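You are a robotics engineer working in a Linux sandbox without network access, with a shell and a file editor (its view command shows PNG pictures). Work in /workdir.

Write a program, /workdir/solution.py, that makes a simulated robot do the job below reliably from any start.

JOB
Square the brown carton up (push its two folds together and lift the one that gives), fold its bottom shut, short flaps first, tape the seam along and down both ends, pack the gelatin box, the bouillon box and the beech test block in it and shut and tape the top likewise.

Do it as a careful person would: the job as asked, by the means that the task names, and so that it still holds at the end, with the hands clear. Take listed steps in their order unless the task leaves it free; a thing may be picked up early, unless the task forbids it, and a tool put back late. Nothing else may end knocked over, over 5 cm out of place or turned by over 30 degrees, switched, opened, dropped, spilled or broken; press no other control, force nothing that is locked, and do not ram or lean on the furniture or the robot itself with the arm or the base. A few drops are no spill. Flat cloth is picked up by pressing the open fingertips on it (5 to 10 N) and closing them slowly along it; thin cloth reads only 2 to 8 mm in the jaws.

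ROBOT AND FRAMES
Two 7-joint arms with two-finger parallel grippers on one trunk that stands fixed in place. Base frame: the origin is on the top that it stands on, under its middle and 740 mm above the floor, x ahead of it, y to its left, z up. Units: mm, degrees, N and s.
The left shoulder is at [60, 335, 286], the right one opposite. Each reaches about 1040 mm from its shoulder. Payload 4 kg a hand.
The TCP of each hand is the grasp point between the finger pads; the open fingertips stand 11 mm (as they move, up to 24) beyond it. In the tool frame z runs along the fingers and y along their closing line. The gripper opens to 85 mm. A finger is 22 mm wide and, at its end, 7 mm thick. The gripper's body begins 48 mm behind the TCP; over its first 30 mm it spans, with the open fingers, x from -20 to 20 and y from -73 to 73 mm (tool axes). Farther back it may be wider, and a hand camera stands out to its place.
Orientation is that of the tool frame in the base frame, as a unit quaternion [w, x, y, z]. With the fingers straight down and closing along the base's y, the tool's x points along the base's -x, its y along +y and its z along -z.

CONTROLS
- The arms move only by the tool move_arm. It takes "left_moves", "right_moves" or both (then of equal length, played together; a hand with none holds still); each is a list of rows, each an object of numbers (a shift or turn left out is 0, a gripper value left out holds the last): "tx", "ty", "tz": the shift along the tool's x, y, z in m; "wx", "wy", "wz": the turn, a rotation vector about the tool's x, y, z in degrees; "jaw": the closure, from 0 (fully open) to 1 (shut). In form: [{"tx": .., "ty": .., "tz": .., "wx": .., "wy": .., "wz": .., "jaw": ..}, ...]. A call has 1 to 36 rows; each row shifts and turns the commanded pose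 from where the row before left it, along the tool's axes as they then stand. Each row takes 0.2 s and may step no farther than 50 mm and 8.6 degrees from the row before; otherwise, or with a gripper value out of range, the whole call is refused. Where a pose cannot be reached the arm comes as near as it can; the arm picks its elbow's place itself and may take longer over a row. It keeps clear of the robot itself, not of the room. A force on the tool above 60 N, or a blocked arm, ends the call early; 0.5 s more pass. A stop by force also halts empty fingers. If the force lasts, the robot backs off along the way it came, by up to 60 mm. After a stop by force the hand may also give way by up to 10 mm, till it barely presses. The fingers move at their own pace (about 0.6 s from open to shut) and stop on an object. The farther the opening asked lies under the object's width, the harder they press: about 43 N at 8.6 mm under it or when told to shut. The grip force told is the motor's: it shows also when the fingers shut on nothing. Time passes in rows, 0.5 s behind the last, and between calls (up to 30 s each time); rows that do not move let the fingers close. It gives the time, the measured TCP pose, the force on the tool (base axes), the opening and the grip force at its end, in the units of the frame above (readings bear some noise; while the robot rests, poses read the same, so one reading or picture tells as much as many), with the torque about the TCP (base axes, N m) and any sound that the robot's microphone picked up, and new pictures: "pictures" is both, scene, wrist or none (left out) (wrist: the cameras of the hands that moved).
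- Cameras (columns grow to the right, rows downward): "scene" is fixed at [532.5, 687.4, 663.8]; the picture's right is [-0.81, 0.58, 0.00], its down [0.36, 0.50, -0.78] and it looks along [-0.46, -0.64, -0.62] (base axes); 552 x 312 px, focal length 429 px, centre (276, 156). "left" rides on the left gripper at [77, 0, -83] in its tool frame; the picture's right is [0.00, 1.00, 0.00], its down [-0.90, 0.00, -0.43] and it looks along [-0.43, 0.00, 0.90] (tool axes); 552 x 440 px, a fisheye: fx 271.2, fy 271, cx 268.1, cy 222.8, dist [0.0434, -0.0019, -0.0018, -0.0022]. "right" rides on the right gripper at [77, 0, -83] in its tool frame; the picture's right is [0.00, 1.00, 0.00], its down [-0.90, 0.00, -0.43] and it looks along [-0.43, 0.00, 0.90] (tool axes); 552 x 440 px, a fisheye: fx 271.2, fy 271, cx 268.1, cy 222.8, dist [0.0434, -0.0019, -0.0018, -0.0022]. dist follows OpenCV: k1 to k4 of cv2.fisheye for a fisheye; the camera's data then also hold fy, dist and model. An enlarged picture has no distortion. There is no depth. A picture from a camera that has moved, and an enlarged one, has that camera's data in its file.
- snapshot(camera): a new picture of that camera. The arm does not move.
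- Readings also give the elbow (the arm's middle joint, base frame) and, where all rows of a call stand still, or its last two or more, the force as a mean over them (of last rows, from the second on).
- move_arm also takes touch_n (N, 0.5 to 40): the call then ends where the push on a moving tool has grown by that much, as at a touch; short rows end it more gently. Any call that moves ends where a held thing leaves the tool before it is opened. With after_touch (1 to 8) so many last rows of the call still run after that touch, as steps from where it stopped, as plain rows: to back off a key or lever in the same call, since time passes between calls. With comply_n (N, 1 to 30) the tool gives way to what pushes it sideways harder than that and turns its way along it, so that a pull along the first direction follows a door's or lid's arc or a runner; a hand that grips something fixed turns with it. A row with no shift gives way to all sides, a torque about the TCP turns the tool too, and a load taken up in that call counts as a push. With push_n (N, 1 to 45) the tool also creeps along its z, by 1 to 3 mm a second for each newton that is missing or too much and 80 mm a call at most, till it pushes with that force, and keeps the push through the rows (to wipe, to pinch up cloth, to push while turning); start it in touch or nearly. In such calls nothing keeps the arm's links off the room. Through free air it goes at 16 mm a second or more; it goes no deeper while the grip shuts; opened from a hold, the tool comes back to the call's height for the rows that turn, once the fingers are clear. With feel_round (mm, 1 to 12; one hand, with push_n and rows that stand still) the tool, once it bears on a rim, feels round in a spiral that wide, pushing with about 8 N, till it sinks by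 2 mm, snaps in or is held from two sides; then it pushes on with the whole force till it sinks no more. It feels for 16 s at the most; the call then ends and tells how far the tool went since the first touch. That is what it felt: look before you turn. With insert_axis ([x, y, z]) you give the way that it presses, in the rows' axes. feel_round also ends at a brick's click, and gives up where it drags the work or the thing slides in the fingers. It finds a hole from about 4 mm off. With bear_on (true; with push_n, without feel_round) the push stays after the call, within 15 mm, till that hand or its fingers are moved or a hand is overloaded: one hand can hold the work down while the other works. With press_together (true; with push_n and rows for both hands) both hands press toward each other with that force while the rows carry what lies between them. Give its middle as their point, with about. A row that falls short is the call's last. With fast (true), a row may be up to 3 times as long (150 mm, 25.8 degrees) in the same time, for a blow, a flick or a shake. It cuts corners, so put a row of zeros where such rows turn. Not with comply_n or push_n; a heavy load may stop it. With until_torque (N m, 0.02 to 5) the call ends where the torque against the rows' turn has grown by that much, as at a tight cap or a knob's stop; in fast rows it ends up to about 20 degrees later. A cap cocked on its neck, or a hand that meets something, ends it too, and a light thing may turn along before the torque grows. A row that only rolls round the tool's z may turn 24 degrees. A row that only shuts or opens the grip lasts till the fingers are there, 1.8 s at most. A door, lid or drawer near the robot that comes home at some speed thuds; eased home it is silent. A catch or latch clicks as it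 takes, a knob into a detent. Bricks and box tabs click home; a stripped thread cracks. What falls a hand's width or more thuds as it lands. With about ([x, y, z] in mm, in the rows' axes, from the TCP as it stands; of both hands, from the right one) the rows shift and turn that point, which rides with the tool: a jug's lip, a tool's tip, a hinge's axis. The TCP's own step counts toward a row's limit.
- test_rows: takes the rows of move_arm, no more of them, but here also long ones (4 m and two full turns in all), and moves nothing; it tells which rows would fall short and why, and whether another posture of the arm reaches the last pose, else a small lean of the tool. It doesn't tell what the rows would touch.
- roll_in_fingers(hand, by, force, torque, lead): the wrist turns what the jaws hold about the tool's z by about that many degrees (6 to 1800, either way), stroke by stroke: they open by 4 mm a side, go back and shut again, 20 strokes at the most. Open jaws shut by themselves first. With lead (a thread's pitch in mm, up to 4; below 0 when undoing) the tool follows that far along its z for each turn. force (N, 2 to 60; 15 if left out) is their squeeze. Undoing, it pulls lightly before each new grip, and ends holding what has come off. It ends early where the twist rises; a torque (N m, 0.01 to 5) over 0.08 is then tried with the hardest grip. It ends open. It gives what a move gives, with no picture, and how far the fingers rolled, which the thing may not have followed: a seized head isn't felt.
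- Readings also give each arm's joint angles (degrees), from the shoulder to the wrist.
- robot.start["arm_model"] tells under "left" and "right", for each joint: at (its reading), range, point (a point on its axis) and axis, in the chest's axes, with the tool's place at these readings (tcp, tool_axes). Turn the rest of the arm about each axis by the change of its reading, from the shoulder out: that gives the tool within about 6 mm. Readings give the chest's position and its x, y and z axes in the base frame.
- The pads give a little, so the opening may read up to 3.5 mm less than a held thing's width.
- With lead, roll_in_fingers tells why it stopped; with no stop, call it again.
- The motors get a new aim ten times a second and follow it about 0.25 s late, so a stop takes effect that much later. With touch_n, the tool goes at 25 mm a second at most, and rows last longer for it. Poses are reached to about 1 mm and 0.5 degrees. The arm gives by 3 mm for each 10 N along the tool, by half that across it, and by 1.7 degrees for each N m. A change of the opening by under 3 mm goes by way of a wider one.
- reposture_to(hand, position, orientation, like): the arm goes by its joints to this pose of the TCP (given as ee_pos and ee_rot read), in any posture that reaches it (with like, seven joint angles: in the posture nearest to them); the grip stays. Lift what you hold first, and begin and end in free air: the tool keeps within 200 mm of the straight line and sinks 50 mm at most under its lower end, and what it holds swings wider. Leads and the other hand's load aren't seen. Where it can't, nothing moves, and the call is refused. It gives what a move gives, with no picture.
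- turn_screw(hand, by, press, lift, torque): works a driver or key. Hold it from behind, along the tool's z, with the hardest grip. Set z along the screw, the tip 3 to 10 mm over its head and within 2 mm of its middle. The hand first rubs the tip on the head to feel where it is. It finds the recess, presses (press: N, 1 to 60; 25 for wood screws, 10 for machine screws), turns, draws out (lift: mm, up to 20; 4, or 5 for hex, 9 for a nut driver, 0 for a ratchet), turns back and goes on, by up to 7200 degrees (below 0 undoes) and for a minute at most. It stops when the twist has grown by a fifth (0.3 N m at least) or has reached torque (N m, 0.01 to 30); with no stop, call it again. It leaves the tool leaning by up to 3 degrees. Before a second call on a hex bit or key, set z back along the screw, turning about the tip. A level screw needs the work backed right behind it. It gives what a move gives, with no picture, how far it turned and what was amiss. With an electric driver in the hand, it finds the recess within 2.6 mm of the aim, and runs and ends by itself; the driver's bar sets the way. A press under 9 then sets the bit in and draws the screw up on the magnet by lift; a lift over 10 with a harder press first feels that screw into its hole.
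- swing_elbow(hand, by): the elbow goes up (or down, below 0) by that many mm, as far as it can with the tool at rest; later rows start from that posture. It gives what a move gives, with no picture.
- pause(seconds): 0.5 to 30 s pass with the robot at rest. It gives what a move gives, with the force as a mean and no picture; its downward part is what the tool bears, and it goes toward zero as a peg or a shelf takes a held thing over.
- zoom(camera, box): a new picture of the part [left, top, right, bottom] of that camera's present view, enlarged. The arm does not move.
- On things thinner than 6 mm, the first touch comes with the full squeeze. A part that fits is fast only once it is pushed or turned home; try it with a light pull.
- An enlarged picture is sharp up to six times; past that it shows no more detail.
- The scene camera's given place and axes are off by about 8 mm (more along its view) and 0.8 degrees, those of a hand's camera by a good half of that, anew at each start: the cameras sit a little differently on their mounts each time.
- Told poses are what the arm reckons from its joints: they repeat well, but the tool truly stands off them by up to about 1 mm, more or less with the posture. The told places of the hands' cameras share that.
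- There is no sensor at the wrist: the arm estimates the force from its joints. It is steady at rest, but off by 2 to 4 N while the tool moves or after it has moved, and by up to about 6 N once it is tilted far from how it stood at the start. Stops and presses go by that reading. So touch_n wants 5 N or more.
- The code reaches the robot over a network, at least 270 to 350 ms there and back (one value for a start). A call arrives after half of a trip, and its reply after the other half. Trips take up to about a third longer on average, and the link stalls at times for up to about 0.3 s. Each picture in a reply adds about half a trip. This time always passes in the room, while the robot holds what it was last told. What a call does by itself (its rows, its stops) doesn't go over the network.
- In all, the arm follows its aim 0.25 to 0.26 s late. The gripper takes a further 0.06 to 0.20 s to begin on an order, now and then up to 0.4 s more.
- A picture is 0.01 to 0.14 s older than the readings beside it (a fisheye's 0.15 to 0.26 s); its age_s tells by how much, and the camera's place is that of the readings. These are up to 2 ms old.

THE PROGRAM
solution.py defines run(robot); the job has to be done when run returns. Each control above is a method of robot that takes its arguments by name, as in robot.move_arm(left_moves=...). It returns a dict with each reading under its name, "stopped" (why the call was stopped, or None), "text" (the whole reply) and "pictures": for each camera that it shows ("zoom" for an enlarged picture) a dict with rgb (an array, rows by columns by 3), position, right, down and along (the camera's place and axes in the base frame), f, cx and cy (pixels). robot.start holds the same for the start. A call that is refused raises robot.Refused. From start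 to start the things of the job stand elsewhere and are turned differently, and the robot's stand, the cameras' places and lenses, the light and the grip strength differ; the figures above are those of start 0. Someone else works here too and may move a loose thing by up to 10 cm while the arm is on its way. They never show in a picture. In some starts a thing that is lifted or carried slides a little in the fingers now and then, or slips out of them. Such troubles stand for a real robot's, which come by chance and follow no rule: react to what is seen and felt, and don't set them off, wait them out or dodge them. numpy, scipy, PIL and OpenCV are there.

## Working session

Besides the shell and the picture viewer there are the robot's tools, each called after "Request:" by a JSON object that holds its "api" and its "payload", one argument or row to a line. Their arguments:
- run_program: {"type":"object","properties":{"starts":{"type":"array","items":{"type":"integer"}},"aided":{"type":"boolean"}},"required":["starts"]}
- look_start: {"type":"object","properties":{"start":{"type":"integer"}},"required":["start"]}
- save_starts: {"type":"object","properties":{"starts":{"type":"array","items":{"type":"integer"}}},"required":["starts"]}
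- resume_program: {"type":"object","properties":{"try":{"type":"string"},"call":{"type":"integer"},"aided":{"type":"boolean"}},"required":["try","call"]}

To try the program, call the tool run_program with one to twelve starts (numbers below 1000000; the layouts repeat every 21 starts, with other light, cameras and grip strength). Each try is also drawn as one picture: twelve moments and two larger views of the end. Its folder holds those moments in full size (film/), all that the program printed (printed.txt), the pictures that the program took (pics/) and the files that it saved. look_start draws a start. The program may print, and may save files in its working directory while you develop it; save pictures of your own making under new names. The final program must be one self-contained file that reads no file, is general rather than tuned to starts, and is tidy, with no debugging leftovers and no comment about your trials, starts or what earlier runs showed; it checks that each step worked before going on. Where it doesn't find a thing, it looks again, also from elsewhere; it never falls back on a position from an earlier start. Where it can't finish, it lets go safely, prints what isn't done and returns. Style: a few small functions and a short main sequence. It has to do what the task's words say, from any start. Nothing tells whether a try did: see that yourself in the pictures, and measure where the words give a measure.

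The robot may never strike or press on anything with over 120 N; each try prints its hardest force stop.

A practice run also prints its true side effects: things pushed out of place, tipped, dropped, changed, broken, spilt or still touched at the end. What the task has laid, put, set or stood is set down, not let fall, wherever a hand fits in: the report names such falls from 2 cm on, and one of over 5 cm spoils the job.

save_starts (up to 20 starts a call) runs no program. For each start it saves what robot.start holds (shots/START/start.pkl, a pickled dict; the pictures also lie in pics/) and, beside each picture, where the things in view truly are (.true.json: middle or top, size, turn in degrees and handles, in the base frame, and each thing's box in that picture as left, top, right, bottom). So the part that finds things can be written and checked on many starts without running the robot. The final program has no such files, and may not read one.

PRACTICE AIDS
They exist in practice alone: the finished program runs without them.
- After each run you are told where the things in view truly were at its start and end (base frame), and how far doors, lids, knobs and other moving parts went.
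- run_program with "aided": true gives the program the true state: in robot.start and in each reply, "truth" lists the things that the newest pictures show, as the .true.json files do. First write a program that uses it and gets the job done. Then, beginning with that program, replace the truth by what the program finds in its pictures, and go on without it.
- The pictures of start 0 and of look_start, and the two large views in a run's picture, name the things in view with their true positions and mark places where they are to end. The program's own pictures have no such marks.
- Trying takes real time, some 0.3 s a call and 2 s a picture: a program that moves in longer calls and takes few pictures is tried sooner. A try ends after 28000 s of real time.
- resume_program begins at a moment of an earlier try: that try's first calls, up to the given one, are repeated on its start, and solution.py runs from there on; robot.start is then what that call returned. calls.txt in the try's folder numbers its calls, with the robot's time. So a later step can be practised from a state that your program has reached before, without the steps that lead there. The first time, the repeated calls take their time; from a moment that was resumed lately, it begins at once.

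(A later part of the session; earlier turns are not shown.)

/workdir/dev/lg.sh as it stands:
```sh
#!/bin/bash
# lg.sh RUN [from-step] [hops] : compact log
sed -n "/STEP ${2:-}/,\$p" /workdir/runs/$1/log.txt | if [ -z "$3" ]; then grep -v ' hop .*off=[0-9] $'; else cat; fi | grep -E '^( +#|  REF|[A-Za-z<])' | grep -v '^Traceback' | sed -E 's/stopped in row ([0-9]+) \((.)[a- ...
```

```bash
cd /workdir && cat src/d_things.py; for s in 41; do dev/lg.sh 061_start$s 13; done
```

```text
# ---------------------------------------------------------------- things

CORNERS = np.array(list(itertools.product((-1, 1), repeat=3)))
LENGTH, WIDTH, DEPTH, FLAP, BOARD = 220, 150, 101, 76, 4     # the carton's inner size, flaps and thickness


def slab(centre, size):
    return np.add(centre, CORNERS * size / 2)


class Thing:
    """Something made of convex solids. Its origin is on the bench, its x axis along its length.

    Each kind has solids(form), and in give the steps in which a picture may change its form.
    """

    def __init__(self, name, colours, form):
        self.name, self.colours, self.form = name, colours, np.array(form, float)
        self.pose, self.fell = None, False

    def stances(self):
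        """The forms that it may be found in after a fall, the likeliest first."""
        return [self.form]

    def bounds(self):
        points = self.solids(self.form).reshape(-1, 3)
        return (points.max(0) + points.min(0)) / 2, (points.max(0) - points.min(0)) / 2

    def middle(self):
        """The place on the bench under its bulk, in its own frame."""
        return self.solids(self.form).mean((0, 1)) * [1, 1, 0]

    def top(self):
        return carried(self.pose, self.middle()[None])[0] + self.solids(self.form)[:2, :, 2].max() * Z

    def box(self):
        centre, half = self.bounds()
        return self.pose @ pose(centre), half

    def balls(self):
        """A row of balls along each solid."""
        return np.array([[*centre, norm(s[0] - s[3]) / 2] for s in self.solids(self.form)
                         for centre in np.linspace(s[:4].mean(0), s[4:].mean(0), 7)[1::2]])


class Item(Thing):
    """A box to pack. Its form is its size as it lies, and the fingers close on its y sides."""

    give = np.zeros(3)

    def __init__(self, name, colour, size, slot):
        super().__init__(name, [colour], size)
        self.slot = slot

    @property
    def width(self):
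        return self.form[1]

    def solids(self, form):
        return slab(form[2] / 2 * Z, form)[None]

    def stances(self):
        return [size for size in itertools.permutations(self.form) if (size[0] > size[1]) == (self.form[0] > self.form[1])]

    def packed(self):
        """Its pose in the carton: near the middle, clear of the short flaps' sweep."""
        side, y, yaw = self.slot
        return pose([side * (self.form[1] / 2 + 8) + 4, y, 7], turn(Z, yaw))


class Gun(Thing):
    """The tape gun, from the middle of its handle. Its form is its roll and pitch from lying with the side plate down."""

    ROLLER = pose([228.3, -34.1, 29], turn(Z, 53))           # x toward the blade, z along the axle
    ROLLER_RADIUS, CORE_RADIUS = 12.5, 37
    give, width = np.zeros(2), 22

    def __init__(self):
        super().__init__("tape gun", ["red", "amber"], [0, 0])
        roll = [carried(lying_at(127, 26, yaw), slab(0 * Z, [103, 34, 48])) for yaw in range(0, 180, 36)]
        nose = carried(lying_at(209, -20, -35), slab(0 * Z, [70, 8, 48]))
        self.shape = np.array([slab(2 * X, [130, self.width, 26]), *roll, nose])
        self.core = pose([126, 26, 53])                      # the upper face of the roll's red core
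        self.home = None

    def solids(self, form):
        shape = self.shape @ (turn(Y, form[1]) @ turn(X, form[0])).T
        return shape + max(29, -shape[..., 2].min()) * Z

    def stances(self):
        return [(0, 0), (90, -7), (-90, -19), (180, 0)]

    def is_home(self):
        return near(self.pose, self.home, 30, 15)


class Carton(Thing):
    """Its form is the angle between its walls and the angles of its upper short and long flaps."""

    def __init__(self):
        super().__init__("carton", ["brown", "amber"], [2, 0, 0])
        self.stance, self.taped_as = "lying", None

    @property
    def give(self):
        return [4, 0, 0 if self.stance == "lying" else 8]

    @property
    def rim(self):
        """The height of the upper long flaps' folds."""
        return DEPTH + (2.5 if self.stance == "upright" else FLAP)

    def surrounds(self, thing):
        return within(thing.top()[None], (self.pose, np.array([LENGTH, WIDTH]) / 2)).all()

    def low_fold(self):
        """The middle of the fold that stays on the bench while the lying carton is opened."""
        return self.pose[:3, 3] - (LENGTH + WIDTH * cos(self.form[0])) / 2 * self.pose[:3, 0]

    def open_to(self, angle):
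        self.pose = self.pose @ pose(WIDTH / 2 * (cos(angle) - cos(self.form[0])) * X)
        self.form = np.array([angle, 0.0, 0.0])

    def solids(self, form):
        side, end = WIDTH / 2 * heading(max(form[0], 2)), LENGTH / 2 * X
        corners, rim, panels = [end - side, end + side, side - end, -end - side], self.rim * Z, []
        for a, b, flap in zip(corners, corners[1:] + corners[:1], [*form[1:]] * 2):
            out = unit([b[1] - a[1], a[0] - b[0], 0])
            panels += [[a, b - a, rim, BOARD * out],
                       [a + rim, b - a, FLAP * (Z * cos(flap) - out * sin(flap)), BOARD * out]]
        if self.stance == "upright":
            panels.append([corners[3], 2 * end, 2 * side, BOARD * Z])
        solids = np.c_[np.ones(8), CORNERS > 0] @ np.array(panels)
        if self.stance == "lying":
            return solids[..., [0, 2, 1]] + [0, -FLAP - DEPTH / 2, side[1] + BOARD]
        return solids


STEP 13 pack the gelatin box: call 341 clock 1066 real 1471
 #345 t=1083 l[349.8 419.9 379.6] F[2 0 0] w=85.3/0 r[350.2 -420. 380.1] F[-1 0 0] w=85.3/0
see gelatin box [349] q=[0.88, 0.09] at [17. -175.5] -45.0 [85. 54. 30.]
 #350 t=1103 l[14. -178.5 35.2] F[0 -2 9] w=86.4/2
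 #351 t=1110 l[15.7 -177.1 32.2] F[4 -2 5] w=62.0/2
 #352 t=1112 l[16. -175.8 31.4] F[1 0 2] w=58.8/1
 #353 t=1114 l[16.4 -175.7 31.3] F[1 0 4] w=54.7/1
 #354 t=1116 l[16.3 -175.8 31.5] F[2 0 4] w=52.4/1
MISHAP the fingers missed the gelatin box. pack shift_item pick_up
 #355 t=1118 l[17.1 -175.6 79.9] F[1 0 0] w=48.4/0
 #356 t=1120 r[349.6 -420.1 450.2] F[-1 0 -2] w=85.3/0
 #362 t=1150 l[350.1 420.4 379.5] F[2 -2 0] w=85.3/0 r[350.2 -419.6 380.2] F[0 -1 0] w=85.3/0
see carton [364, 366, 368, 370, 373, 375, 377, 379] q=[0.95, 0.01] at [232. -86.] -1.0 [90.8 0. -34.]
see gelatin box [364, 366, 368, 370, 373, 375, 377, 379] q=[0.87, 0.03] at [-24. -154.5] -44.5 [85. 54. 30.]
see bouillon box [364, 366, 368, 370, 373, 375, 377, 379] q=[0.81, 0.04] at [-141. 84.] -55.5 [75. 46. 32.]
see beech test block [364, 366, 368, 370, 373, 375, 377, 379] q=[0.78, 0.09] at [422. -16.] -6.7 [40. 60. 35.]
see carton [364, 366, 368, 370, 373, 375, 377, 379] q=[0.95, 0.01] at [232. -86.] -1.0 [90.8 0. -34.]
see tape gun [364, 366, 368, 370, 373, 375, 377, 379] q=[0.72, -0.09] at [-260.7 523.] -123.0 [0. 0.]
see gelatin box [364, 366, 368, 370, 373, 375, 377, 379] q=[0.87, 0.03] at [-24. -154.5] -44.5 [85. 54. 30.]
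see bouillon box [364, 366, 368, 370, 373, 375, 377, 379] q=[0.81, 0.04] at [-141. 84.] -55.5 [75. 46. 32.]
see beech test block [364, 366, 368, 370, 373, 375, 377, 379] q=[0.78, 0.09] at [422. -16.] -6.7 [40. 60. 35.]
see gelatin box [384] q=[0.9, 0.08] at [-28. -150.5] -45.0 [85. 54. 30.]
 #385 t=1244 l[-28. -150.5 35.5] F[2 0 2] w=85.3/0
 #386 t=1246 l[-28.3 -150.5 36.] F[2 0 1] w=58.4/0
 #387 t=1248 l[-28.3 -150.4 36.] F[1 0 1] w=54.5/0
 #388 t=1249 l[-28.4 -150.4 36.6] F[0 0 2] w=52.8/3
 #389 t=1251 l[-28.4 -150.3 36.9] F[1 -1 1] w=51.2/12
 #390 t=1253 l[-27.8 -150.2 146.8] F[2 -1 -2] w=51.2/12
see carton [395] q=[0.98, 0.07] at [232.5 -78.5] -0.8 [91.2 0. -37.5]
 #397 t=1276 l[200.2 -108.6 65.7] F[1 0 -1] w=51.2/11
 #398 t=1279 l[200.4 -108.9 44.3] F[2 -1 -1] w=51.2/12 TOUCH l10
 #399 t=1281 l[200.5 -108.9 44.5] F[3 1 0] w=59.6/0
 #400 t=1284 l[200.8 -108.4 244.6] F[3 0 -1] w=59.6/0
PACKED gelatin box 401 True
STEP 14 pack the bouillon box: call 401 clock 1284 real 1754
 #403 t=1294 l[349.9 419.9 380.] F[1 -1 -2] w=85.3/0 r[349.9 -419.8 380.] F[0 -1 -2] w=85.3/0
see bouillon box [406] q=[0.86, 0.0] at [-136.5 92.5] -57.0 [75. 46. 32.]
 #407 t=1308 r[-140.9 84.2 147.8] F[-1 -1 -1] w=78.4/0
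 #408 t=1314 r[-136.6 92.5 37.2] F[-1 -2 0] w=78.4/0
 #409 t=1316 r[-136.5 92.7 37.5] F[-1 -2 -1] w=49.1/0
 #410 t=1318 r[-136.5 92.7 37.4] F[-1 -2 -1] w=46.3/0
 #411 t=1320 r[-136.6 92.7 37.6] F[-1 -2 0] w=44.8/4
 #412 t=1322 r[-136.7 92.5 38.] F[-1 -2 0] w=43.5/11
 #413 t=1324 r[-136.1 92.2 148.1] F[-1 -1 -1] w=43.5/10
see carton [418] q=[0.94, 0.0] at [232. -81.5] -4.5 [100.5 0. -40.5]
 #420 t=1344 r[266.2 -111.2 67.1] F[-2 -2 -2] w=43.5/11
 #421 t=1346 r[266.8 -111.7 44.9] F[-1 -2 2] w=43.5/11 TOUCH r10
 #422 t=1348 r[266.8 -111.7 44.9] F[-1 -2 0] w=51.2/0
 #423 t=1351 r[266.5 -111.7 244.8] F[1 -1 -1] w=51.2/0
PACKED bouillon box 424 True
STEP 15 pack the beech test block: call 424 clock 1351 real 1844
 #426 t=1359 l[349.9 419.9 380.] F[-1 -1 2] w=85.3/0 r[350.1 -419.8 379.9] F[-2 -1 -1] w=85.3/0
see beech test block [428] q=[0.87, 0.0] at [416.5 -17.] 1.5 [40. 60. 35.]
 #429 t=1370 r[416.8 -17.2 40.3] F[0 -1 -1] w=85.3/0
 #430 t=1372 r[416.8 -17.2 40.5] F[0 -1 -1] w=64.0/0
 #431 t=1374 r[416.8 -17.2 40.5] F[0 0 -1] w=60.8/0
 #432 t=1376 r[416.8 -17.2 40.7] F[0 0 -1] w=60.3/8
 #433 t=1378 r[416.8 -17.2 40.7] F[0 -1 -1] w=60.3/18
 #434 t=1380 r[416.4 -17.2 150.5] F[0 -1 0] w=53.6/0 heard: thud
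MISHAP the beech test block left the fingers. pack pick_up shift move check_hold
 #435 t=1381 l[349.8 420. 379.9] F[1 1 0] w=85.3/0 stopped in row 1 (right hand): the held thing left the tool
 #436 t=1383 l[349.8 419.7 450.1] F[1 -1 -1] w=85.3/0
 #437 t=1386 r[416.4 -16.7 241.5] F[0 -2 -1] w=53.6/0
 #440 t=1394 l[350. 420. 380.2] F[0 -2 0] w=85.3/0 r[349.9 -419.8 380.1] F[0 -1 0] w=85.3/0
see carton [442, 444, 446, 448, 451, 453, 455, 457] q=[0.85, 0.04] at [232. -86.5] -1.5 [91.5 0. -33.5]
see beech test block [442, 444, 446, 448, 451, 453, 455, 457] q=[0.81, 0.08] at [388. -20.] -175.5 [40. 60. 35.]
see carton [442, 444, 446, 448, 451, 453, 455, 457] q=[0.85, 0.02] at [232. -87.] -1.5 [91.8 0. -33.5]
see tape gun [442, 444, 446, 448, 451, 453, 455, 457] q=[0.73, -0.12] at [-263.7 523.] -123.5 [0. 0.]
see beech test block [442, 444, 446, 448, 451, 453, 455, 457] q=[0.81, 0.08] at [388. -20.] -175.5 [40. 60. 35.]
 #459 t=1480 hop r[722 -255 659] q=[-59 27 -82 87 -62 -2 39] off=11 [-59. 27. -82. 87. -73. -2. 50.]
see beech test block [462] q=[0.98, 0.0] at [381.5 -20.] -171.3 [40. 60. 35.]
 #463 t=1494 r[381.7 -20.3 34.7] F[-1 -1 0] w=85.3/0
 #464 t=1496 r[381.8 -20.2 35.] F[-1 -1 -1] w=64.4/0
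 #465 t=1498 r[381.9 -20.2 35.1] F[-1 0 0] w=60.3/0
 #466 t=1499 r[381.9 -20.2 35.1] F[-1 0 0] w=60.1/6
 #467 t=1502 r[381.9 -20.2 35.2] F[-1 -1 0] w=60.1/17
 #468 t=1504 r[381.1 -20.1 145.3] F[-1 -2 -2] w=60.1/17
 #476 t=1526 r[400.3 -95.9 89.3] F[1 -1 1] w=60.1/17 TOUCH r7
 #477 t=1528 r[400.5 -96.2 144.2] F[-1 -1 -2] w=60.1/17
MISHAP the beech test block came down on something. recover set_aside shift_item put_down
 #478 t=1530 l[350. 420.5 450.2] F[1 0 -1] w=85.3/0
 #487 t=1555 r[380.9 -20.2 56.5] F[0 0 -1] w=60.1/17
 #488 t=1558 r[381.1 -20.1 37.] F[-1 0 -2] w=60.1/17 TOUCH r10
 #489 t=1560 r[381.3 -20. 37.3] F[-1 -1 -2] w=68.5/0
 #490 t=1562 r[381. -20.2 147.1] F[0 -1 -1] w=68.5/0
 #494 t=1576 l[349.6 420. 380.5] F[2 -3 1] w=85.3/0 r[349.6 -419.7 380.1] F[0 -3 0] w=85.3/0
see carton [496, 498, 500, 502, 505, 507, 509, 511] q=[0.85, 0.02] at [231.5 -87.] -1.5 [91.5 0. -33.5]
see beech test block [496, 498, 500, 502, 505, 507, 509, 511] q=[0.8, 0.08] at [388. -21.5] -173.8 [40. 60. 35.]
see carton [496, 498, 500, 502, 505, 507, 509, 511] q=[0.85, 0.02] at [231.5 -87.] -1.5 [91.5 0. -33.5]
see tape gun [496, 498, 500, 502, 505, 507, 509, 511] q=[0.74, -0.12] at [-262.7 521.5] -124.8 [0. 0.]
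see beech test block [496, 498, 500, 502, 505, 507, 509, 511] q=[0.81, 0.08] at [387.5 -21.5] -174.3 [40. 60. 35.]
see beech test block [517] q=[0.99, 0.05] at [389.5 -18.5] -172.0 [40. 60. 35.]
 #518 t=1674 l[389.2 -18.4 35.1] F[1 -1 1] w=85.3/0
 #519 t=1676 l[389.6 -18.5 35.1] F[0 -1 1] w=64.4/0
 #520 t=1678 l[389.6 -18.5 35.] F[-1 -1 0] w=60.3/0
 #521 t=1680 l[389.6 -18.5 35.1] F[-1 0 0] w=60.1/7
 #522 t=1682 l[389.7 -18.5 35.2] F[0 0 0] w=60.1/20
 #523 t=1684 l[389.3 -18.7 145.2] F[2 0 -3] w=60.1/20
 #531 t=1706 l[400.2 -96. 87.2] F[1 0 0] w=60.1/20 TOUCH l8
 #532 t=1708 l[399.9 -95.4 144.9] F[2 0 0] w=60.1/20
MISHAP the beech test block came down on something. recover set_aside shift_item put_down
 #533 t=1710 r[349.5 -420.2 449.9] F[0 -2 -1] w=85.3/0
 #542 t=1735 l[388.7 -18.5 57.1] F[2 1 0] w=60.1/20
 #543 t=1738 l[389.2 -18.6 35.4] F[0 0 -1] w=60.1/20 TOUCH l10
 #544 t=1739 l[389.2 -18.6 35.3] F[0 0 -2] w=68.0/0
 #545 t=1741 l[389.6 -18.1 145.5] F[2 0 -2] w=68.0/0
 #547 t=1748 l[349.8 419.7 379.6] F[1 0 0] w=85.3/0 r[349.8 -419.9 380.] F[0 -2 0] w=85.3/0
see carton [552, 554, 556, 558, 561, 563, 565, 567] q=[0.85, 0.02] at [234. -87.] -1.3 [91.5 0. -34.]
see beech test block [552, 554, 556, 558, 561, 563, 565, 567] q=[0.81, 0.08] at [387.5 -20.5] -175.8 [40. 60. 35.]
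see carton [552, 554, 556, 558, 561, 563, 565, 567] q=[0.85, 0.02] at [233. -87.] -1.3 [90.8 0. -33.5]
see tape gun [552, 554, 556, 558, 561, 563, 565, 567] q=[0.74, -0.12] at [-261.7 522.5] -124.8 [0. 0.]
see beech test block [552, 554, 556, 558, 561, 563, 565, 567] q=[0.81, 0.08] at [387.5 -20.5] -175.8 [40. 60. 35.]
see beech test block [570] q=[0.99, 0.04] at [391.5 -17.5] -171.8 [40. 60. 35.]
 #571 t=1846 l[391.5 -17.6 34.1] F[-1 -2 -1] w=85.3/0
 #572 t=1848 l[391.4 -17.6 34.3] F[-1 -1 -2] w=64.0/0
 #573 t=1850 l[391.4 -17.6 34.3] F[0 0 -1] w=60.1/0
 #574 t=1851 l[391.4 -17.6 34.4] F[0 -1 -1] w=60.1/7
 #575 t=1853 l[391.5 -17.6 34.5] F[0 0 -2] w=60.1/18
 #576 t=1855 l[391. -17. 144.3] F[1 -1 -3] w=60.1/17
 REFUSED left [402. -76. 178.] [40. 23. -18. 120. -96. -14. -83.] 
 #585 t=1877 l[400.3 -95.9 101.3] F[4 -1 2] w=60.1/17 TOUCH l6
 #586 t=1879 l[400.5 -96. 145.2] F[1 0 -1] w=60.1/17
<run_path>.Failed: the beech test block came down on something
 #587 t=1881 r[349.4 -419.7 450.] F[0 -2 -2] w=85.3/0
 REFUSED left [427. -94. 177.] [21. 32. -16. 105. -49. 31. -81.] 
 #596 t=1904 l[391.2 -17.7 57.1] F[0 2 -2] w=60.1/17
 #597 t=1907 l[390.9 -17.6 34.8] F[-1 0 0] w=60.1/17 TOUCH l10
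 #598 t=1909 l[391. -17.6 34.7] F[1 0 -1] w=68.0/0
 #599 t=1911 l[391.2 -17.7 145.2] F[1 0 -2] w=68.5/0
 #601 t=1918 l[350. 420.2 379.9] F[1 -1 -1] w=85.3/0 r[349.9 -420.4 379.9] F[-1 -1 0] w=85.3/0
```

```bash
cd /workdir && dev/lg.sh 061_start61 13 | grep -v '^see carton\|^see tape\|see beech\|see bouillon' | head -90; grep -n -i 'broke\|gelatin' runs/061_start61/calls.txt | head; ls runs/061_start61 | head -50 | tr '\n' ' '
```

```text
calls.txt cases.pkl film film.png log.txt pics printed.txt shot004.pkl shot006.pkl shot008.pkl shot010.pkl shot013.pkl shot015.pkl shot017.pkl shot019.pkl shot023.pkl shot031.pkl shot033.pkl shot035.pkl shot037.pkl shot040.pkl shot042.pkl shot044.pkl shot046.pkl shot050.pkl shot065.pkl shot067.pkl shot069.pkl shot071.pkl shot074.pkl shot076.pkl shot078.pkl shot080.pkl shot084.pkl shot097.pkl shot099.pkl shot101.pkl shot103.pkl shot106.pkl shot108.pkl shot110.pkl shot112.pkl shot116.pkl solution.py state00.pkl state01.pkl 
```

```bash
cd /workdir && sed -n '/^class Arms/,$p' src/b_motion.py
```

```text
class Arms:
    """Moves the two arms and keeps them clear of the robot, the room and the things."""

    def __init__(self, robot):
        self.robot, self.reply = robot, robot.start
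        chest = np.array(robot.start["chest position"])
        self.chain = {h: Chain(robot.start["arm_model"][h], chest) for h in HANDS}
        self.aim = {h: self.at(h) for h in HANDS}
        self.held, self.furniture, self.things, self.bench = {}, [], [], None
        self.dead_ends = {h: [] for h in HANDS}                 # poses at which the robot went no further
        self.chance = np.random.RandomState(0)

    def at(self, h):
        w, *xyz = self.reply[h + "_ee_rot"]
        return pose(self.reply[h + "_ee_pos"], Rotation.from_quat([*xyz, w]).as_matrix())

    def joints(self, h):
        return np.array(self.reply[h + "_joint angles"])

    def opening(self, h):
        return self.reply[h + "_grip_width"]

    def give(self, h):
        """How far the hand is pushed off its aim."""
        return self.at(h)[:3, 3] - self.aim[h][:3, 3]

    def move(self, paths, step=40, angle=8, opening=None, **options):
        """Takes the hands along their paths together. Returns False if a touch ended the move."""
        hands = list(paths)
        rest = subdivided([[self.aim[h], *np.reshape(paths[h], (-1, 4, 4))] for h in hands], step, angle)
        while len(rest[0]) > 1:
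            rest = subdivided([[self.aim[h]] + path[1:] for h, path in zip(hands, rest)], 45, 8.3)
            rows = {h + "_moves": [self.row(A, B, opening) for A, B in zip(path, path[1:37])]
                    for h, path in zip(hands, rest)}
            self.reply = self.robot.move_arm(**rows, **options)
            why = self.reply["stopped"] or ("out of reach" if "out of reach" in self.reply["text"] else "")
            row = re.search(r"in row (\d+)", why)
            done = int(row[1]) - 1 if row else min(36, len(rest[0]) - 1) - bool(why)
            rest = [path[done:] for path in rest]
            for h, path in zip(hands, rest):
                self.aim[h] = self.at(h) if why else path[0]
                if "as was asked" in why:
                    way, got = (T[:3, 3] - path[0][:3, 3] for T in (path[1], self.at(h)))
                    self.aim[h] = between(path[0], path[1], got @ way / (way @ way + 1e-9))
                self.check_hold(h)
            if "as was asked" in why:
                return False
            if why and "left the tool" not in why:
                self.dead_ends[hands[0]] += [self.aim[hands[0]]] * (len(hands) == 1)
                raise Failed(f"a move ended early ({why})")
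        return True

    @staticmethod
    def row(A, B, opening):
        D = inv(A) @ B
        row = dict(zip(("tx", "ty", "tz", "wx", "wy", "wz"), np.r_[D[:3, 3] / 1000, turn_of(D[:3, :3])].tolist()))
        return row if opening is None else {**row, "jaw": float(1 - opening / 85)}

    def feel(self, paths, **options):
        """Moves slowly where the way should be free, and gives up at a touch."""
        if not self.move(paths, step=15, touch_n=14, **options):
            raise Failed("a hand met something on its way")

    def shift(self, hands, by, **options):
        return self.move({h: shifted(self.aim[h], by) for h in hands}, **options)

    def set_opening(self, hands, opening):
        if any(abs(self.opening(h) - opening) > 2 for h in hands):
            self.shift(hands, 0 * Z, opening=opening)

    def close_gently(self, h, width):
        """Closes on a thing in short steps, so that the fingers neither strike nor crush it."""
        for opening in width + 3.6 - 3.2 * np.arange(4):
            self.move({h: [self.aim[h]] * 4}, opening=opening)

    def grips(self, h):
        return self.opening(h) > 12 and self.reply[h + "_finger_force"] > 2.5

    def check_hold(self, h):
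        if h in self.held and not self.grips(h):
            thing, grip = self.held.pop(h)
            T = self.at(h) @ inv(grip)
            thing.pose, thing.fell = lying_at(*T[:2, 3], bearing(T[:3, 0])), True
            raise Failed(f"the {thing.name} left the fingers")

    def body(self, h, opening=None):
        """Balls that cover a hand and what it holds."""
        balls = hand_balls(self.opening(h) if opening is None else opening)
        if h in self.held:
            thing, grip = self.held[h]
            balls = np.vstack([balls, carried(inv(grip), thing.balls())])
        return balls

    def balls(self, h):
        return self.chain[h].balls(self.joints(h)[None], self.body(h))[0]

    def standing(self, but=None):
        """The things that are known to stand on the bench."""
        left_out = [but, *(thing for thing, _ in self.held.values())]
        return [thing for thing in self.things if thing not in left_out and thing.pose is not None]

    def gap_to_things(self, balls, but):
        return min(box_gap(balls.reshape(-1, 4), *thing.box()) for thing in self.standing(but))

    def room(self, balls):
        return min(ball_gap(balls, TRUNK), *(box_gap(balls, *box) for box in self.furniture))

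    def clearance(self, h, q, at_work=False, in_step=False):
        """For each posture, the room to what stands still, from the links to the furniture, and to the other arm.

        A hand at work may touch things, and an arm that moves in step with this one is judged elsewhere.
        """
        balls = self.chain[h].balls(q, self.body(h))
        shy = balls[:, :12] if at_work else balls
        still = [(shy[..., 2] - shy[..., 3]).min(1), ball_gap(balls[:, 3:], TRUNK),
                 ball_gap(balls[:, 11:], balls[:, :4]), ball_gap(balls[:, 12:24], balls[:, 4:9]),
                 *(box_gap(balls[:, 1:], *box) for box in self.furniture),
                 *(box_gap(shy[:, 1:], *thing.box()) for thing in self.standing())]
        kinds = [np.min(still, 0), np.min([box_gap(balls[:, 5:12], *box) for box in self.furniture], 0)]
        return np.column_stack(kinds if in_step else kinds + [ball_gap(balls[:, 3:], self.balls(OTHER[h]))])

    def swing(self, h, A, B):
        """Poses that lead from A to B round the front of the shoulder."""
        def turned(T, angle):
            return pose(shoulder, turn(Z, angle)) @ shifted(T, -shoulder)

        shoulder = self.chain[h].points[1]
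        angle = bearing(B[:3, 3] - shoulder) - bearing(A[:3, 3] - shoulder)
        return [turned(between(A, turned(B, -angle), share), angle * share) for share in np.linspace(0, 1, 9)]

    def over_bench(self, h, A, B):
        """Poses that lead a load from A to B. The way from behind the arm's foot goes between that and the mast."""
        behind = [SIDE[h] * bearing(T[:3, 3] - self.chain[h].points[1]) > 105 for T in (A, B)]
        gate = [pose([x, 165 * SIDE[h], 240], leaning(X, 0)) for x in (-130, 130)]
        return self.swing(h, A, B) if behind[0] == behind[1] else subdivided([[A, *gate[::1 if behind[0] else -1], B]], 60, 15)[0]

    def lead_in(self, h, T):
        """The present posture and, if the arm can swing from it to T, the postures on that way."""
        now, way = self.joints(h), self.over_bench if h in self.held else self.swing
        return [now, *self.chain[h].follow(way(h, self.aim[h], T), now[None]).reshape(-1, 7)]

    def ways(self, h, path, in_step, count):
        """The better ways of following the path, each as its ease, its room, its first posture and its balls."""
        chain, now, chance = self.chain[h], self.lead_in(h, path[0])[-1], np.random.RandomState(0)
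        seeds = np.vstack([now, now + chance.randn(15, 7) * 25, chance.uniform(chain.low, chain.high, (count, 7)) * 0.8])
        runs = chain.follow(path, seeds)
        if not len(runs):
            return []
        play, bend = np.minimum(runs - chain.low, chain.high - runs).min(1), np.abs(runs[..., [1, 5]]).min((1, 2))
        ease = (8 * np.sqrt(np.minimum(play, 30)).sum(1) + np.minimum(bend, 20)
                - (0.6 if h in self.held else 0.12) * np.abs(runs[:, 0] - now).max(1))
        some = runs[:, np.linspace(0, len(path) - 1, min(len(path), 13)).astype(int)]
        room = self.clearance(h, some.reshape(-1, 7), True, in_step).reshape(len(runs), -1).min(1)
        return [(ease[i], room[i], runs[i, 0], chain.balls(some[i], self.body(h))) for i in np.argsort(-merit(ease, room))[:25]]

    def postures(self, paths, least_room=-10, count=300):
        """The best postures from which one arm, or both in step, can follow these paths, or None."""
        choices, fine = [], subdivided(list(paths.values()), 40, 10)
        for ways in itertools.product(*(self.ways(h, path, len(paths) == 2, count) for h, path in zip(paths, fine))):
            ease, rooms, starts, balls = zip(*ways)
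            room = min([*rooms, *(ball_gap(arm[:, :12], other).min() for arm, other in itertools.permutations(balls, 2))])
            if room > least_room:
                choices.append((merit(sum(ease), room), dict(zip(paths, starts))))
        return max(choices, key=lambda choice: choice[0])[1] if choices else None

    def can(self, h, path, least_room=8):
        stretch = norm(np.array(path)[:, :3] @ [0, 0, -310, 1] - self.chain[h].points[1], axis=1)
        hand, guard = (carried(np.array(path), balls).reshape(-1, 4) for balls in (self.body(h), GUARD))
        other = np.vstack([FOOT[OTHER[h]], self.balls(OTHER[h])[:7]])
        return (250 < stretch.min() and stretch.max() < 725 and ball_gap(guard, other) > 0
                and not any(near(T, end, 30, 15) for end in self.dead_ends[h] for T in subdivided([path], 30, 15)[0])
                and self.room(hand) > least_room and self.postures({h: path}, least_room, 60) is not None)

    def best_postures(self, paths):
        goals = self.postures(paths)
        if goals is None:
            raise OutOfReach(f"out of reach for the {' and the '.join(paths)} arm")
        return goals

    def reach(self, paths, like=None):
        """Takes the hands through free air to the starts of their paths, in the best postures or like those given."""
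        like = like or self.best_postures(paths)
        goals = {h: self.chain[h].solve(path[0], like[h][None], 40)[0][0] for h, path in paths.items()}
        order = sorted(paths, key=lambda h: -ball_gap(self.chain[h].balls(goals[h][None], self.body(h))[0], self.balls(OTHER[h])))
        if len(order) == 2 and self.clearance(order[0], goals[order[0]][None], True).min() < 0:
            self.withdraw(order[1])
        for h in order:
            self.travel(h, paths[h][0], goals[h])

    def travel(self, h, T, goal):
        """Goes to the pose T in the posture goal, and plans anew where the robot takes another posture on the way."""
        for _ in range(4):
            way = self.free_way(h, T, goal)
            if all(self.glide(h, a, b, T if np.allclose(b, goal) else None) for a, b in zip(way, way[1:])):
                return
        if not near(self.aim[h], T, 1, 1):
            raise Failed(f"the {h} arm finds no way")

    def hazard(self, h, q):
        """How much is at stake on ways (step, way, joint) if the held thing falls: from high up, tilted or off the bench."""
        (thing, grip), (bench, half) = self.held[h], self.bench
        T = self.chain[h].forward(q.reshape(-1, 7))[0].reshape(*q.shape[:2], 4, 4) @ inv(grip) @ pose(thing.bounds()[0])
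        overhang = (np.abs(inv(bench) @ T)[..., :2, 3] - half[:2]).max(-1)
        harm = 0.6 + T[..., 2, 3] / 800 - T[..., 2, 2] / 2 + np.clip(1 + overhang / 120, 0, 1.2)
        steps = norm(np.diff(T[..., :3, 3], axis=0), axis=-1) + 2 * norm(np.diff(q, axis=0), axis=-1)
        return ((harm[1:] + harm[:-1]) * steps).sum(0)

    def free_way(self, h, T, goal, shyness=1.0):
        """Postures from the present one to the goal, with free straight ways between them, if need be narrow ones."""
        chain, ends = self.chain[h], np.array([self.joints(h), goal])
        end_room = np.minimum(self.clearance(h, ends) - 2, 25)
        low, high = np.minimum(chain.low + 3, ends.min(0)), np.maximum(chain.high - 3, ends.max(0))

        def free(a, b, margin=25):
            q = np.linspace(a, b, int(np.abs(a - b).max() / 3) + 2)
            from_ends = (end_room + shyness / 2 * np.abs(q[:, None] - ends).max(2, keepdims=True)).min(1)
            wanted = np.minimum(from_ends, shyness * np.array([margin, 55, 55]))
            return np.allclose(q, q.clip(low, high)) and (self.clearance(h, q) > wanted).all()

        def length(way):
            q = np.vstack([np.linspace(a, b, 8) for a, b in zip(way, way[1:])])
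            return norm(np.diff(chain.forward(q)[0][:, :3, 3], axis=0), axis=1).sum() + 15 * sum(map(awkwardness, way))

        way = shortened([*self.lead_in(h, T), goal], free)
        if not all(free(a, b, 6 if h in self.held else 25) for a, b in zip(way, way[1:])):
            out, back = (list(way_out(chain, q, np.outer(np.arange(40, 340 - z, 40), Z), free))
                         for q, z in zip(ends, chain.forward(ends)[0][:, 2, 3]))
            routes = (route(out[-1], back[-1], free, low, high, self.chance) for _ in range(8 if h in self.held else 6))
            routes = [shortened(out + way + back[::-1], free) for way in itertools.takewhile(len, routes)]
            if not routes and shyness > 0.3:
                return self.free_way(h, T, goal, shyness / 2)
            if not routes:
                raise Failed(f"the {h} arm finds no free way")
            way = min(routes, key=length)
        return eased(way, partial(self.hazard, h), free, self.chance) if h in self.held else way

    def glide(self, h, a, b, T=None):
        """Goes from one posture to another in hops, or in rows where the robot refuses them. Returns False if it strays."""
        poses = self.chain[h].forward(np.linspace(a, b, 9))[0]
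        p, end = poses[:, :3, 3], poses[-1] if T is None else T
        direct = p[:, 2].min() > p[[0, -1], 2].min() - 30 and norm(p - np.linspace(p[0], p[-1], 9), axis=1).max() < 150
        if not (direct and self.hop(h, end, b)):
            if np.abs(a - b).max() > 10:
                stop = min((a + share * (b - a) for share in (0.5, 0.35, 0.65)), key=lambda q: max(awkwardness(q), 25))
                return self.glide(h, a, stop) and self.glide(h, stop, b, T)
            self.feel({h: end})
        return np.abs(self.joints(h) - b).max() < 25

    def draw_back(self, h, distance):
        """Draws a hand back along its fingers, as far as the arm has room."""
        def free(a, b):
            before, after = self.clearance(h, np.array([a, b]), True)
            return (after > np.minimum(before - 1, 20)).all()

        shifts = np.outer(np.arange(10, distance + 1, 10), -self.aim[h][:3, 2])
        steps = len(list(way_out(self.chain[h], self.joints(h), shifts, free))) - 1
        self.shift([h], steps * shifts[0], step=10)

    def withdraw(self, h):
        T = pose([350, 420 * SIDE[h], 380], leaning(heading(45 * SIDE[h]), 0))
        if not near(T, self.aim[h], 5, 5):
            self.reach({h: [T]})

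    def rest(self, *hands):
        """Takes those of the hands that are empty out of the way and opens them."""
        hands = [h for h in hands if h not in self.held]
        for h in hands:
            self.withdraw(h)
        self.set_opening(hands, 85)

    def hop(self, h, T, q):
        """Goes to a pose and a posture by the joints, and back if it meets something. Returns False if the robot refuses."""
        before = self.aim[h], self.joints(h)
        try:
            why = self.reposture(h, T, q)
        except self.robot.Refused:
            return False
        if why:
            self.reposture(h, *before)
            raise Failed(f"a move ended early ({why})")
        return True

    def reposture(self, h, T, q):
        *xyz, w = Rotation.from_matrix(T[:3, :3]).as_quat().tolist()
        self.reply = self.robot.reposture_to(hand=h, position=T[:3, 3].tolist(), orientation=[w, *xyz], like=q.tolist())
        self.aim[h] = self.at(h) if self.reply["stopped"] else T
        self.check_hold(h)
        return self.reply["stopped"]
```

```bash
cd /workdir && dev/lg.sh 061_start61 0 | grep -v '^see carton\|^see tape\|see beech\|see bouillon' | head -70; cat runs/061_start61/printed.txt | tail -12
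```

```text
STEP 0 find the things: call 0 clock 0 real 0
 #1 t=1 l[432.6 582.8 400.4] F[1 0 -3] w=85.3/0 r[371. 63.3 399.9] F[-1 0 0] w=85.3/0
see gelatin box [4, 6, 8, 10, 13, 15, 17, 19] q=[0.9, 0.0] at [92. -199.5] -103.8 [85. 54. 30.]
STEP 1 move the gelatin box out of the way: call 19 clock 60 real 112
see gelatin box [23] q=[0.92, 0.0] at [90. -199.] -103.5 [85. 54. 30.]
 #24 t=92 l[93.1 -201.3 40.5] F[0 0 2] w=86.0/1 TOUCH l9
MISHAP a hand met something on its way. set_aside shift_item pick_up feel
 #25 t=97 l[106. -129. 236.1] F[0 -1 -2] w=85.3/0
 #26 t=99 r[350.1 -419.2 449.8] F[-1 1 1] w=85.3/0
see gelatin box [31, 33, 35, 37, 40, 42, 44, 46] q=[0.9, 0.0] at [148.5 -225.] -112.8 [85. 54. 30.]
see gelatin box [50] q=[0.92, 0.0] at [146.5 -224.] -112.8 [85. 54. 30.]
 #51 t=193 l[146.8 -223.8 29.7] F[0 0 -1] w=85.3/0
 #52 t=195 l[146.6 -223.5 30.6] F[-1 -1 -1] w=58.3/0
 #53 t=196 l[146.6 -223.6 30.6] F[0 -1 -1] w=54.4/0
 #54 t=199 l[146.7 -223.5 29.2] F[-1 -1 -2] w=50.8/0 stopped in row 4 (left hand): the held thing left the tool
 #55 t=200 l[146.9 -223.4 30.2] F[0 -1 -2] w=50.8/0
 #56 t=202 l[146.3 -224.2 29.4] F[0 0 -2] w=50.4/0 stopped in row 4 (left hand): the held thing left the tool
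 #57 t=203 l[146.6 -224.1 30.3] F[0 0 -2] w=48.2/0
MISHAP the fingers missed the gelatin box. recover set_aside shift_item pick_up
 #58 t=209 l[175.6 -154.7 237.2] F[0 -1 -2] w=48.2/0
 #59 t=211 r[349.9 -420.1 450.4] F[-1 1 0] w=85.3/0
 #63 t=221 l[350.2 420.1 379.9] F[0 0 -1] w=85.3/0 r[350. -419.9 379.6] F[-1 2 1] w=85.3/0
see gelatin box [65, 67, 69, 71, 74, 76, 78, 80] q=[0.83, 0.0] at [145.5 -223.] -109.8 [85. 54. 30.]
see gelatin box [84] q=[0.83, 0.0] at [146. -223.] -112.0 [85. 54. 30.]
 #85 t=305 l[146.1 -223.2 29.6] F[0 -1 -2] w=85.3/0
 #86 t=307 l[146.4 -223.2 29.9] F[0 -1 -2] w=58.3/0
 #87 t=308 l[146.4 -223.2 29.9] F[0 -1 -2] w=54.4/0
 #88 t=310 l[146.4 -223.2 29.9] F[-1 -1 -2] w=51.1/0
 #89 t=312 l[146.4 -223.2 29.9] F[-1 0 -2] w=48.2/0
MISHAP the fingers missed the gelatin box. recover set_aside shift_item pick_up
 #90 t=317 l[173.7 -153.1 237.5] F[1 0 -3] w=48.2/0
 #91 t=319 r[349.8 -419.8 450.4] F[0 1 0] w=85.3/0
 #95 t=329 l[350.2 420.5 380.3] F[1 0 -2] w=85.3/0 r[349.9 -420. 379.8] F[-1 1 2] w=85.3/0
see gelatin box [97, 99, 101, 103, 106, 108, 110, 112] q=[0.83, 0.0] at [146. -221.5] -112.5 [85. 54. 30.]
see gelatin box [116] q=[0.83, 0.0] at [145. -221.5] -113.0 [85. 54. 30.]
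 #117 t=413 l[144.6 -221.2 30.4] F[1 -1 -1] w=85.3/0
 #118 t=415 l[145.1 -221.7 30.4] F[0 -1 -1] w=58.3/0
 #119 t=417 l[145.1 -221.6 30.2] F[0 -1 -1] w=54.4/0
 #120 t=419 l[145.1 -221.6 30.2] F[0 -1 -1] w=51.1/0
 #121 t=420 l[145.1 -221.7 30.2] F[1 -1 -1] w=48.2/0
<run_path>.Failed: the fingers missed the gelatin box
 #122 t=425 l[174.2 -152.5 237.6] F[0 0 -2] w=48.2/0
 #123 t=428 r[349.7 -419.6 450.4] F[-1 2 2] w=85.3/0
 #127 t=438 l[350.4 419.5 380.3] F[-1 0 -2] w=85.3/0 r[350. -420.1 380.1] F[0 1 2] w=85.3/0
Trying again: a hand met something on its way.
Trying again: the fingers missed the gelatin box.
Trying again: the fingers missed the gelatin box.
FAILED 1 move the gelatin box out of the way Failed('the fingers missed the gelatin box')
reached 1 call 127 clock 438 real 539
```

```bash
cd /workdir && cat dev/lib.py; sed -n 1,143p src/z_dev.py | grep -n 'def \|class ' 
```

```text
import sys,glob,pickle,json
for f in sorted(glob.glob('/workdir/src/[a-y]*.py')): exec(compile(open(f).read(),f,'exec'))
np.set_printoptions(precision=1,suppress=True,linewidth=170)
def state(run,k): return pickle.load(open(f'/workdir/runs/{run}/state{k:02d}.pkl','rb'))
def shot(run,n):
    h,s,b=pickle.load(open(f'/workdir/runs/{run}/shot{n:03d}.pkl','rb')); p=Picture(s,b).correct(*state(run,int(sorted(glob.glob(f'/workdir/runs/{run}/state*'))[-1][-6:-4]))['scene']['calibration'][h]); p.rgb=flat(s); return p
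def flat(s):
    angle=np.arccos(RAYS[...,2]); scale=np.polyval([*s['dist'][::-1],1],angle**2)/np.sinc(angle/np.pi)
    return cv2.remap(s['rgb'],(RAYS[...,:2]*scale[...,None]*(s['f'],s['fy'])+(s['cx'],s['cy'])).astype(np.float32),None,cv2.INTER_CUBIC)
def pic(path):
    s=json.load(open(path[:-4]+'.json')); s['rgb']=cv2.imread(path)[...,::-1].copy(); return s
def load(run,k):
    import types
    st=state(run,k); sc=Scene(types.SimpleNamespace(start=st['start'])); a=sc.arms
    a.reply,a.aim,a.furniture=st['reply'],dict(st['aim']),st['furniture']; sc.__dict__.update(st['scene'])
    for t,(T,form,stance,there) in zip(list(a.things),st['things']):
        t.pose,t.form=T,form if len(form)==len(t.form) else t.form
        if stance: t.stance=stance
    a.bench=sc.bench; sc.gun.home=sc.gun.pose
    return sc
def best(arms,h,path,n=150):
    ch=arms.chain[h]; path=subdivided([path],40,10)[0]; runs=ch.follow(path,np.random.RandomState(0).uniform(ch.low,ch.high,(n,7))*0.85)
    if not len(runs): return 0,-99,-99,None
    play=np.minimum(runs-ch.low,ch.high-runs).min((1,2)); room=arms.clearance(h,runs.reshape(-1,7),True,True).reshape(len(runs),-1).min(1)
    i=np.argmax(np.minimum(play,room/2)); return len(runs),round(play[i]),round(room[i]),runs[i]
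def overlay(p,thing,T=None,form=None,colour=(0,255,0),im=None):
    im=p.rgb.copy() if im is None else im
    for s in carried(thing.pose if T is None else T,thing.solids(thing.form if form is None else form)):
        cv2.polylines(im,[cv2.convexHull((p.pixels(s)*16).astype(np.int32))],True,colour,1,cv2.LINE_AA,4)
    return im
5:class Spy:
6:    def __init__(s, robot):
10:    def say(s, *a): print(*a, file=s.log)
11:    def move_arm(s, **kw):
21:    def reposture_to(s, **kw):
33:    def snapshot(s, camera):
37:def true_state(spy, thing, since):
55:class DevScene(Scene):
56:    def picture(s, h, masked=True):
62:    def core_in_hand(s, h):
64:    def grip_on_gun(s, h):
71:    def is_packed(s, item, p):
73:    def recognise(s, thing, pictures):
88:def print(*a, **k):
92:def zoom_at(robot, camera, point, half):
99:def state_of(scene):
105:def restore(spy, st):
115:def run(robot, resume=None, stop=None):
142:def is_taped(carton, p, end):
```

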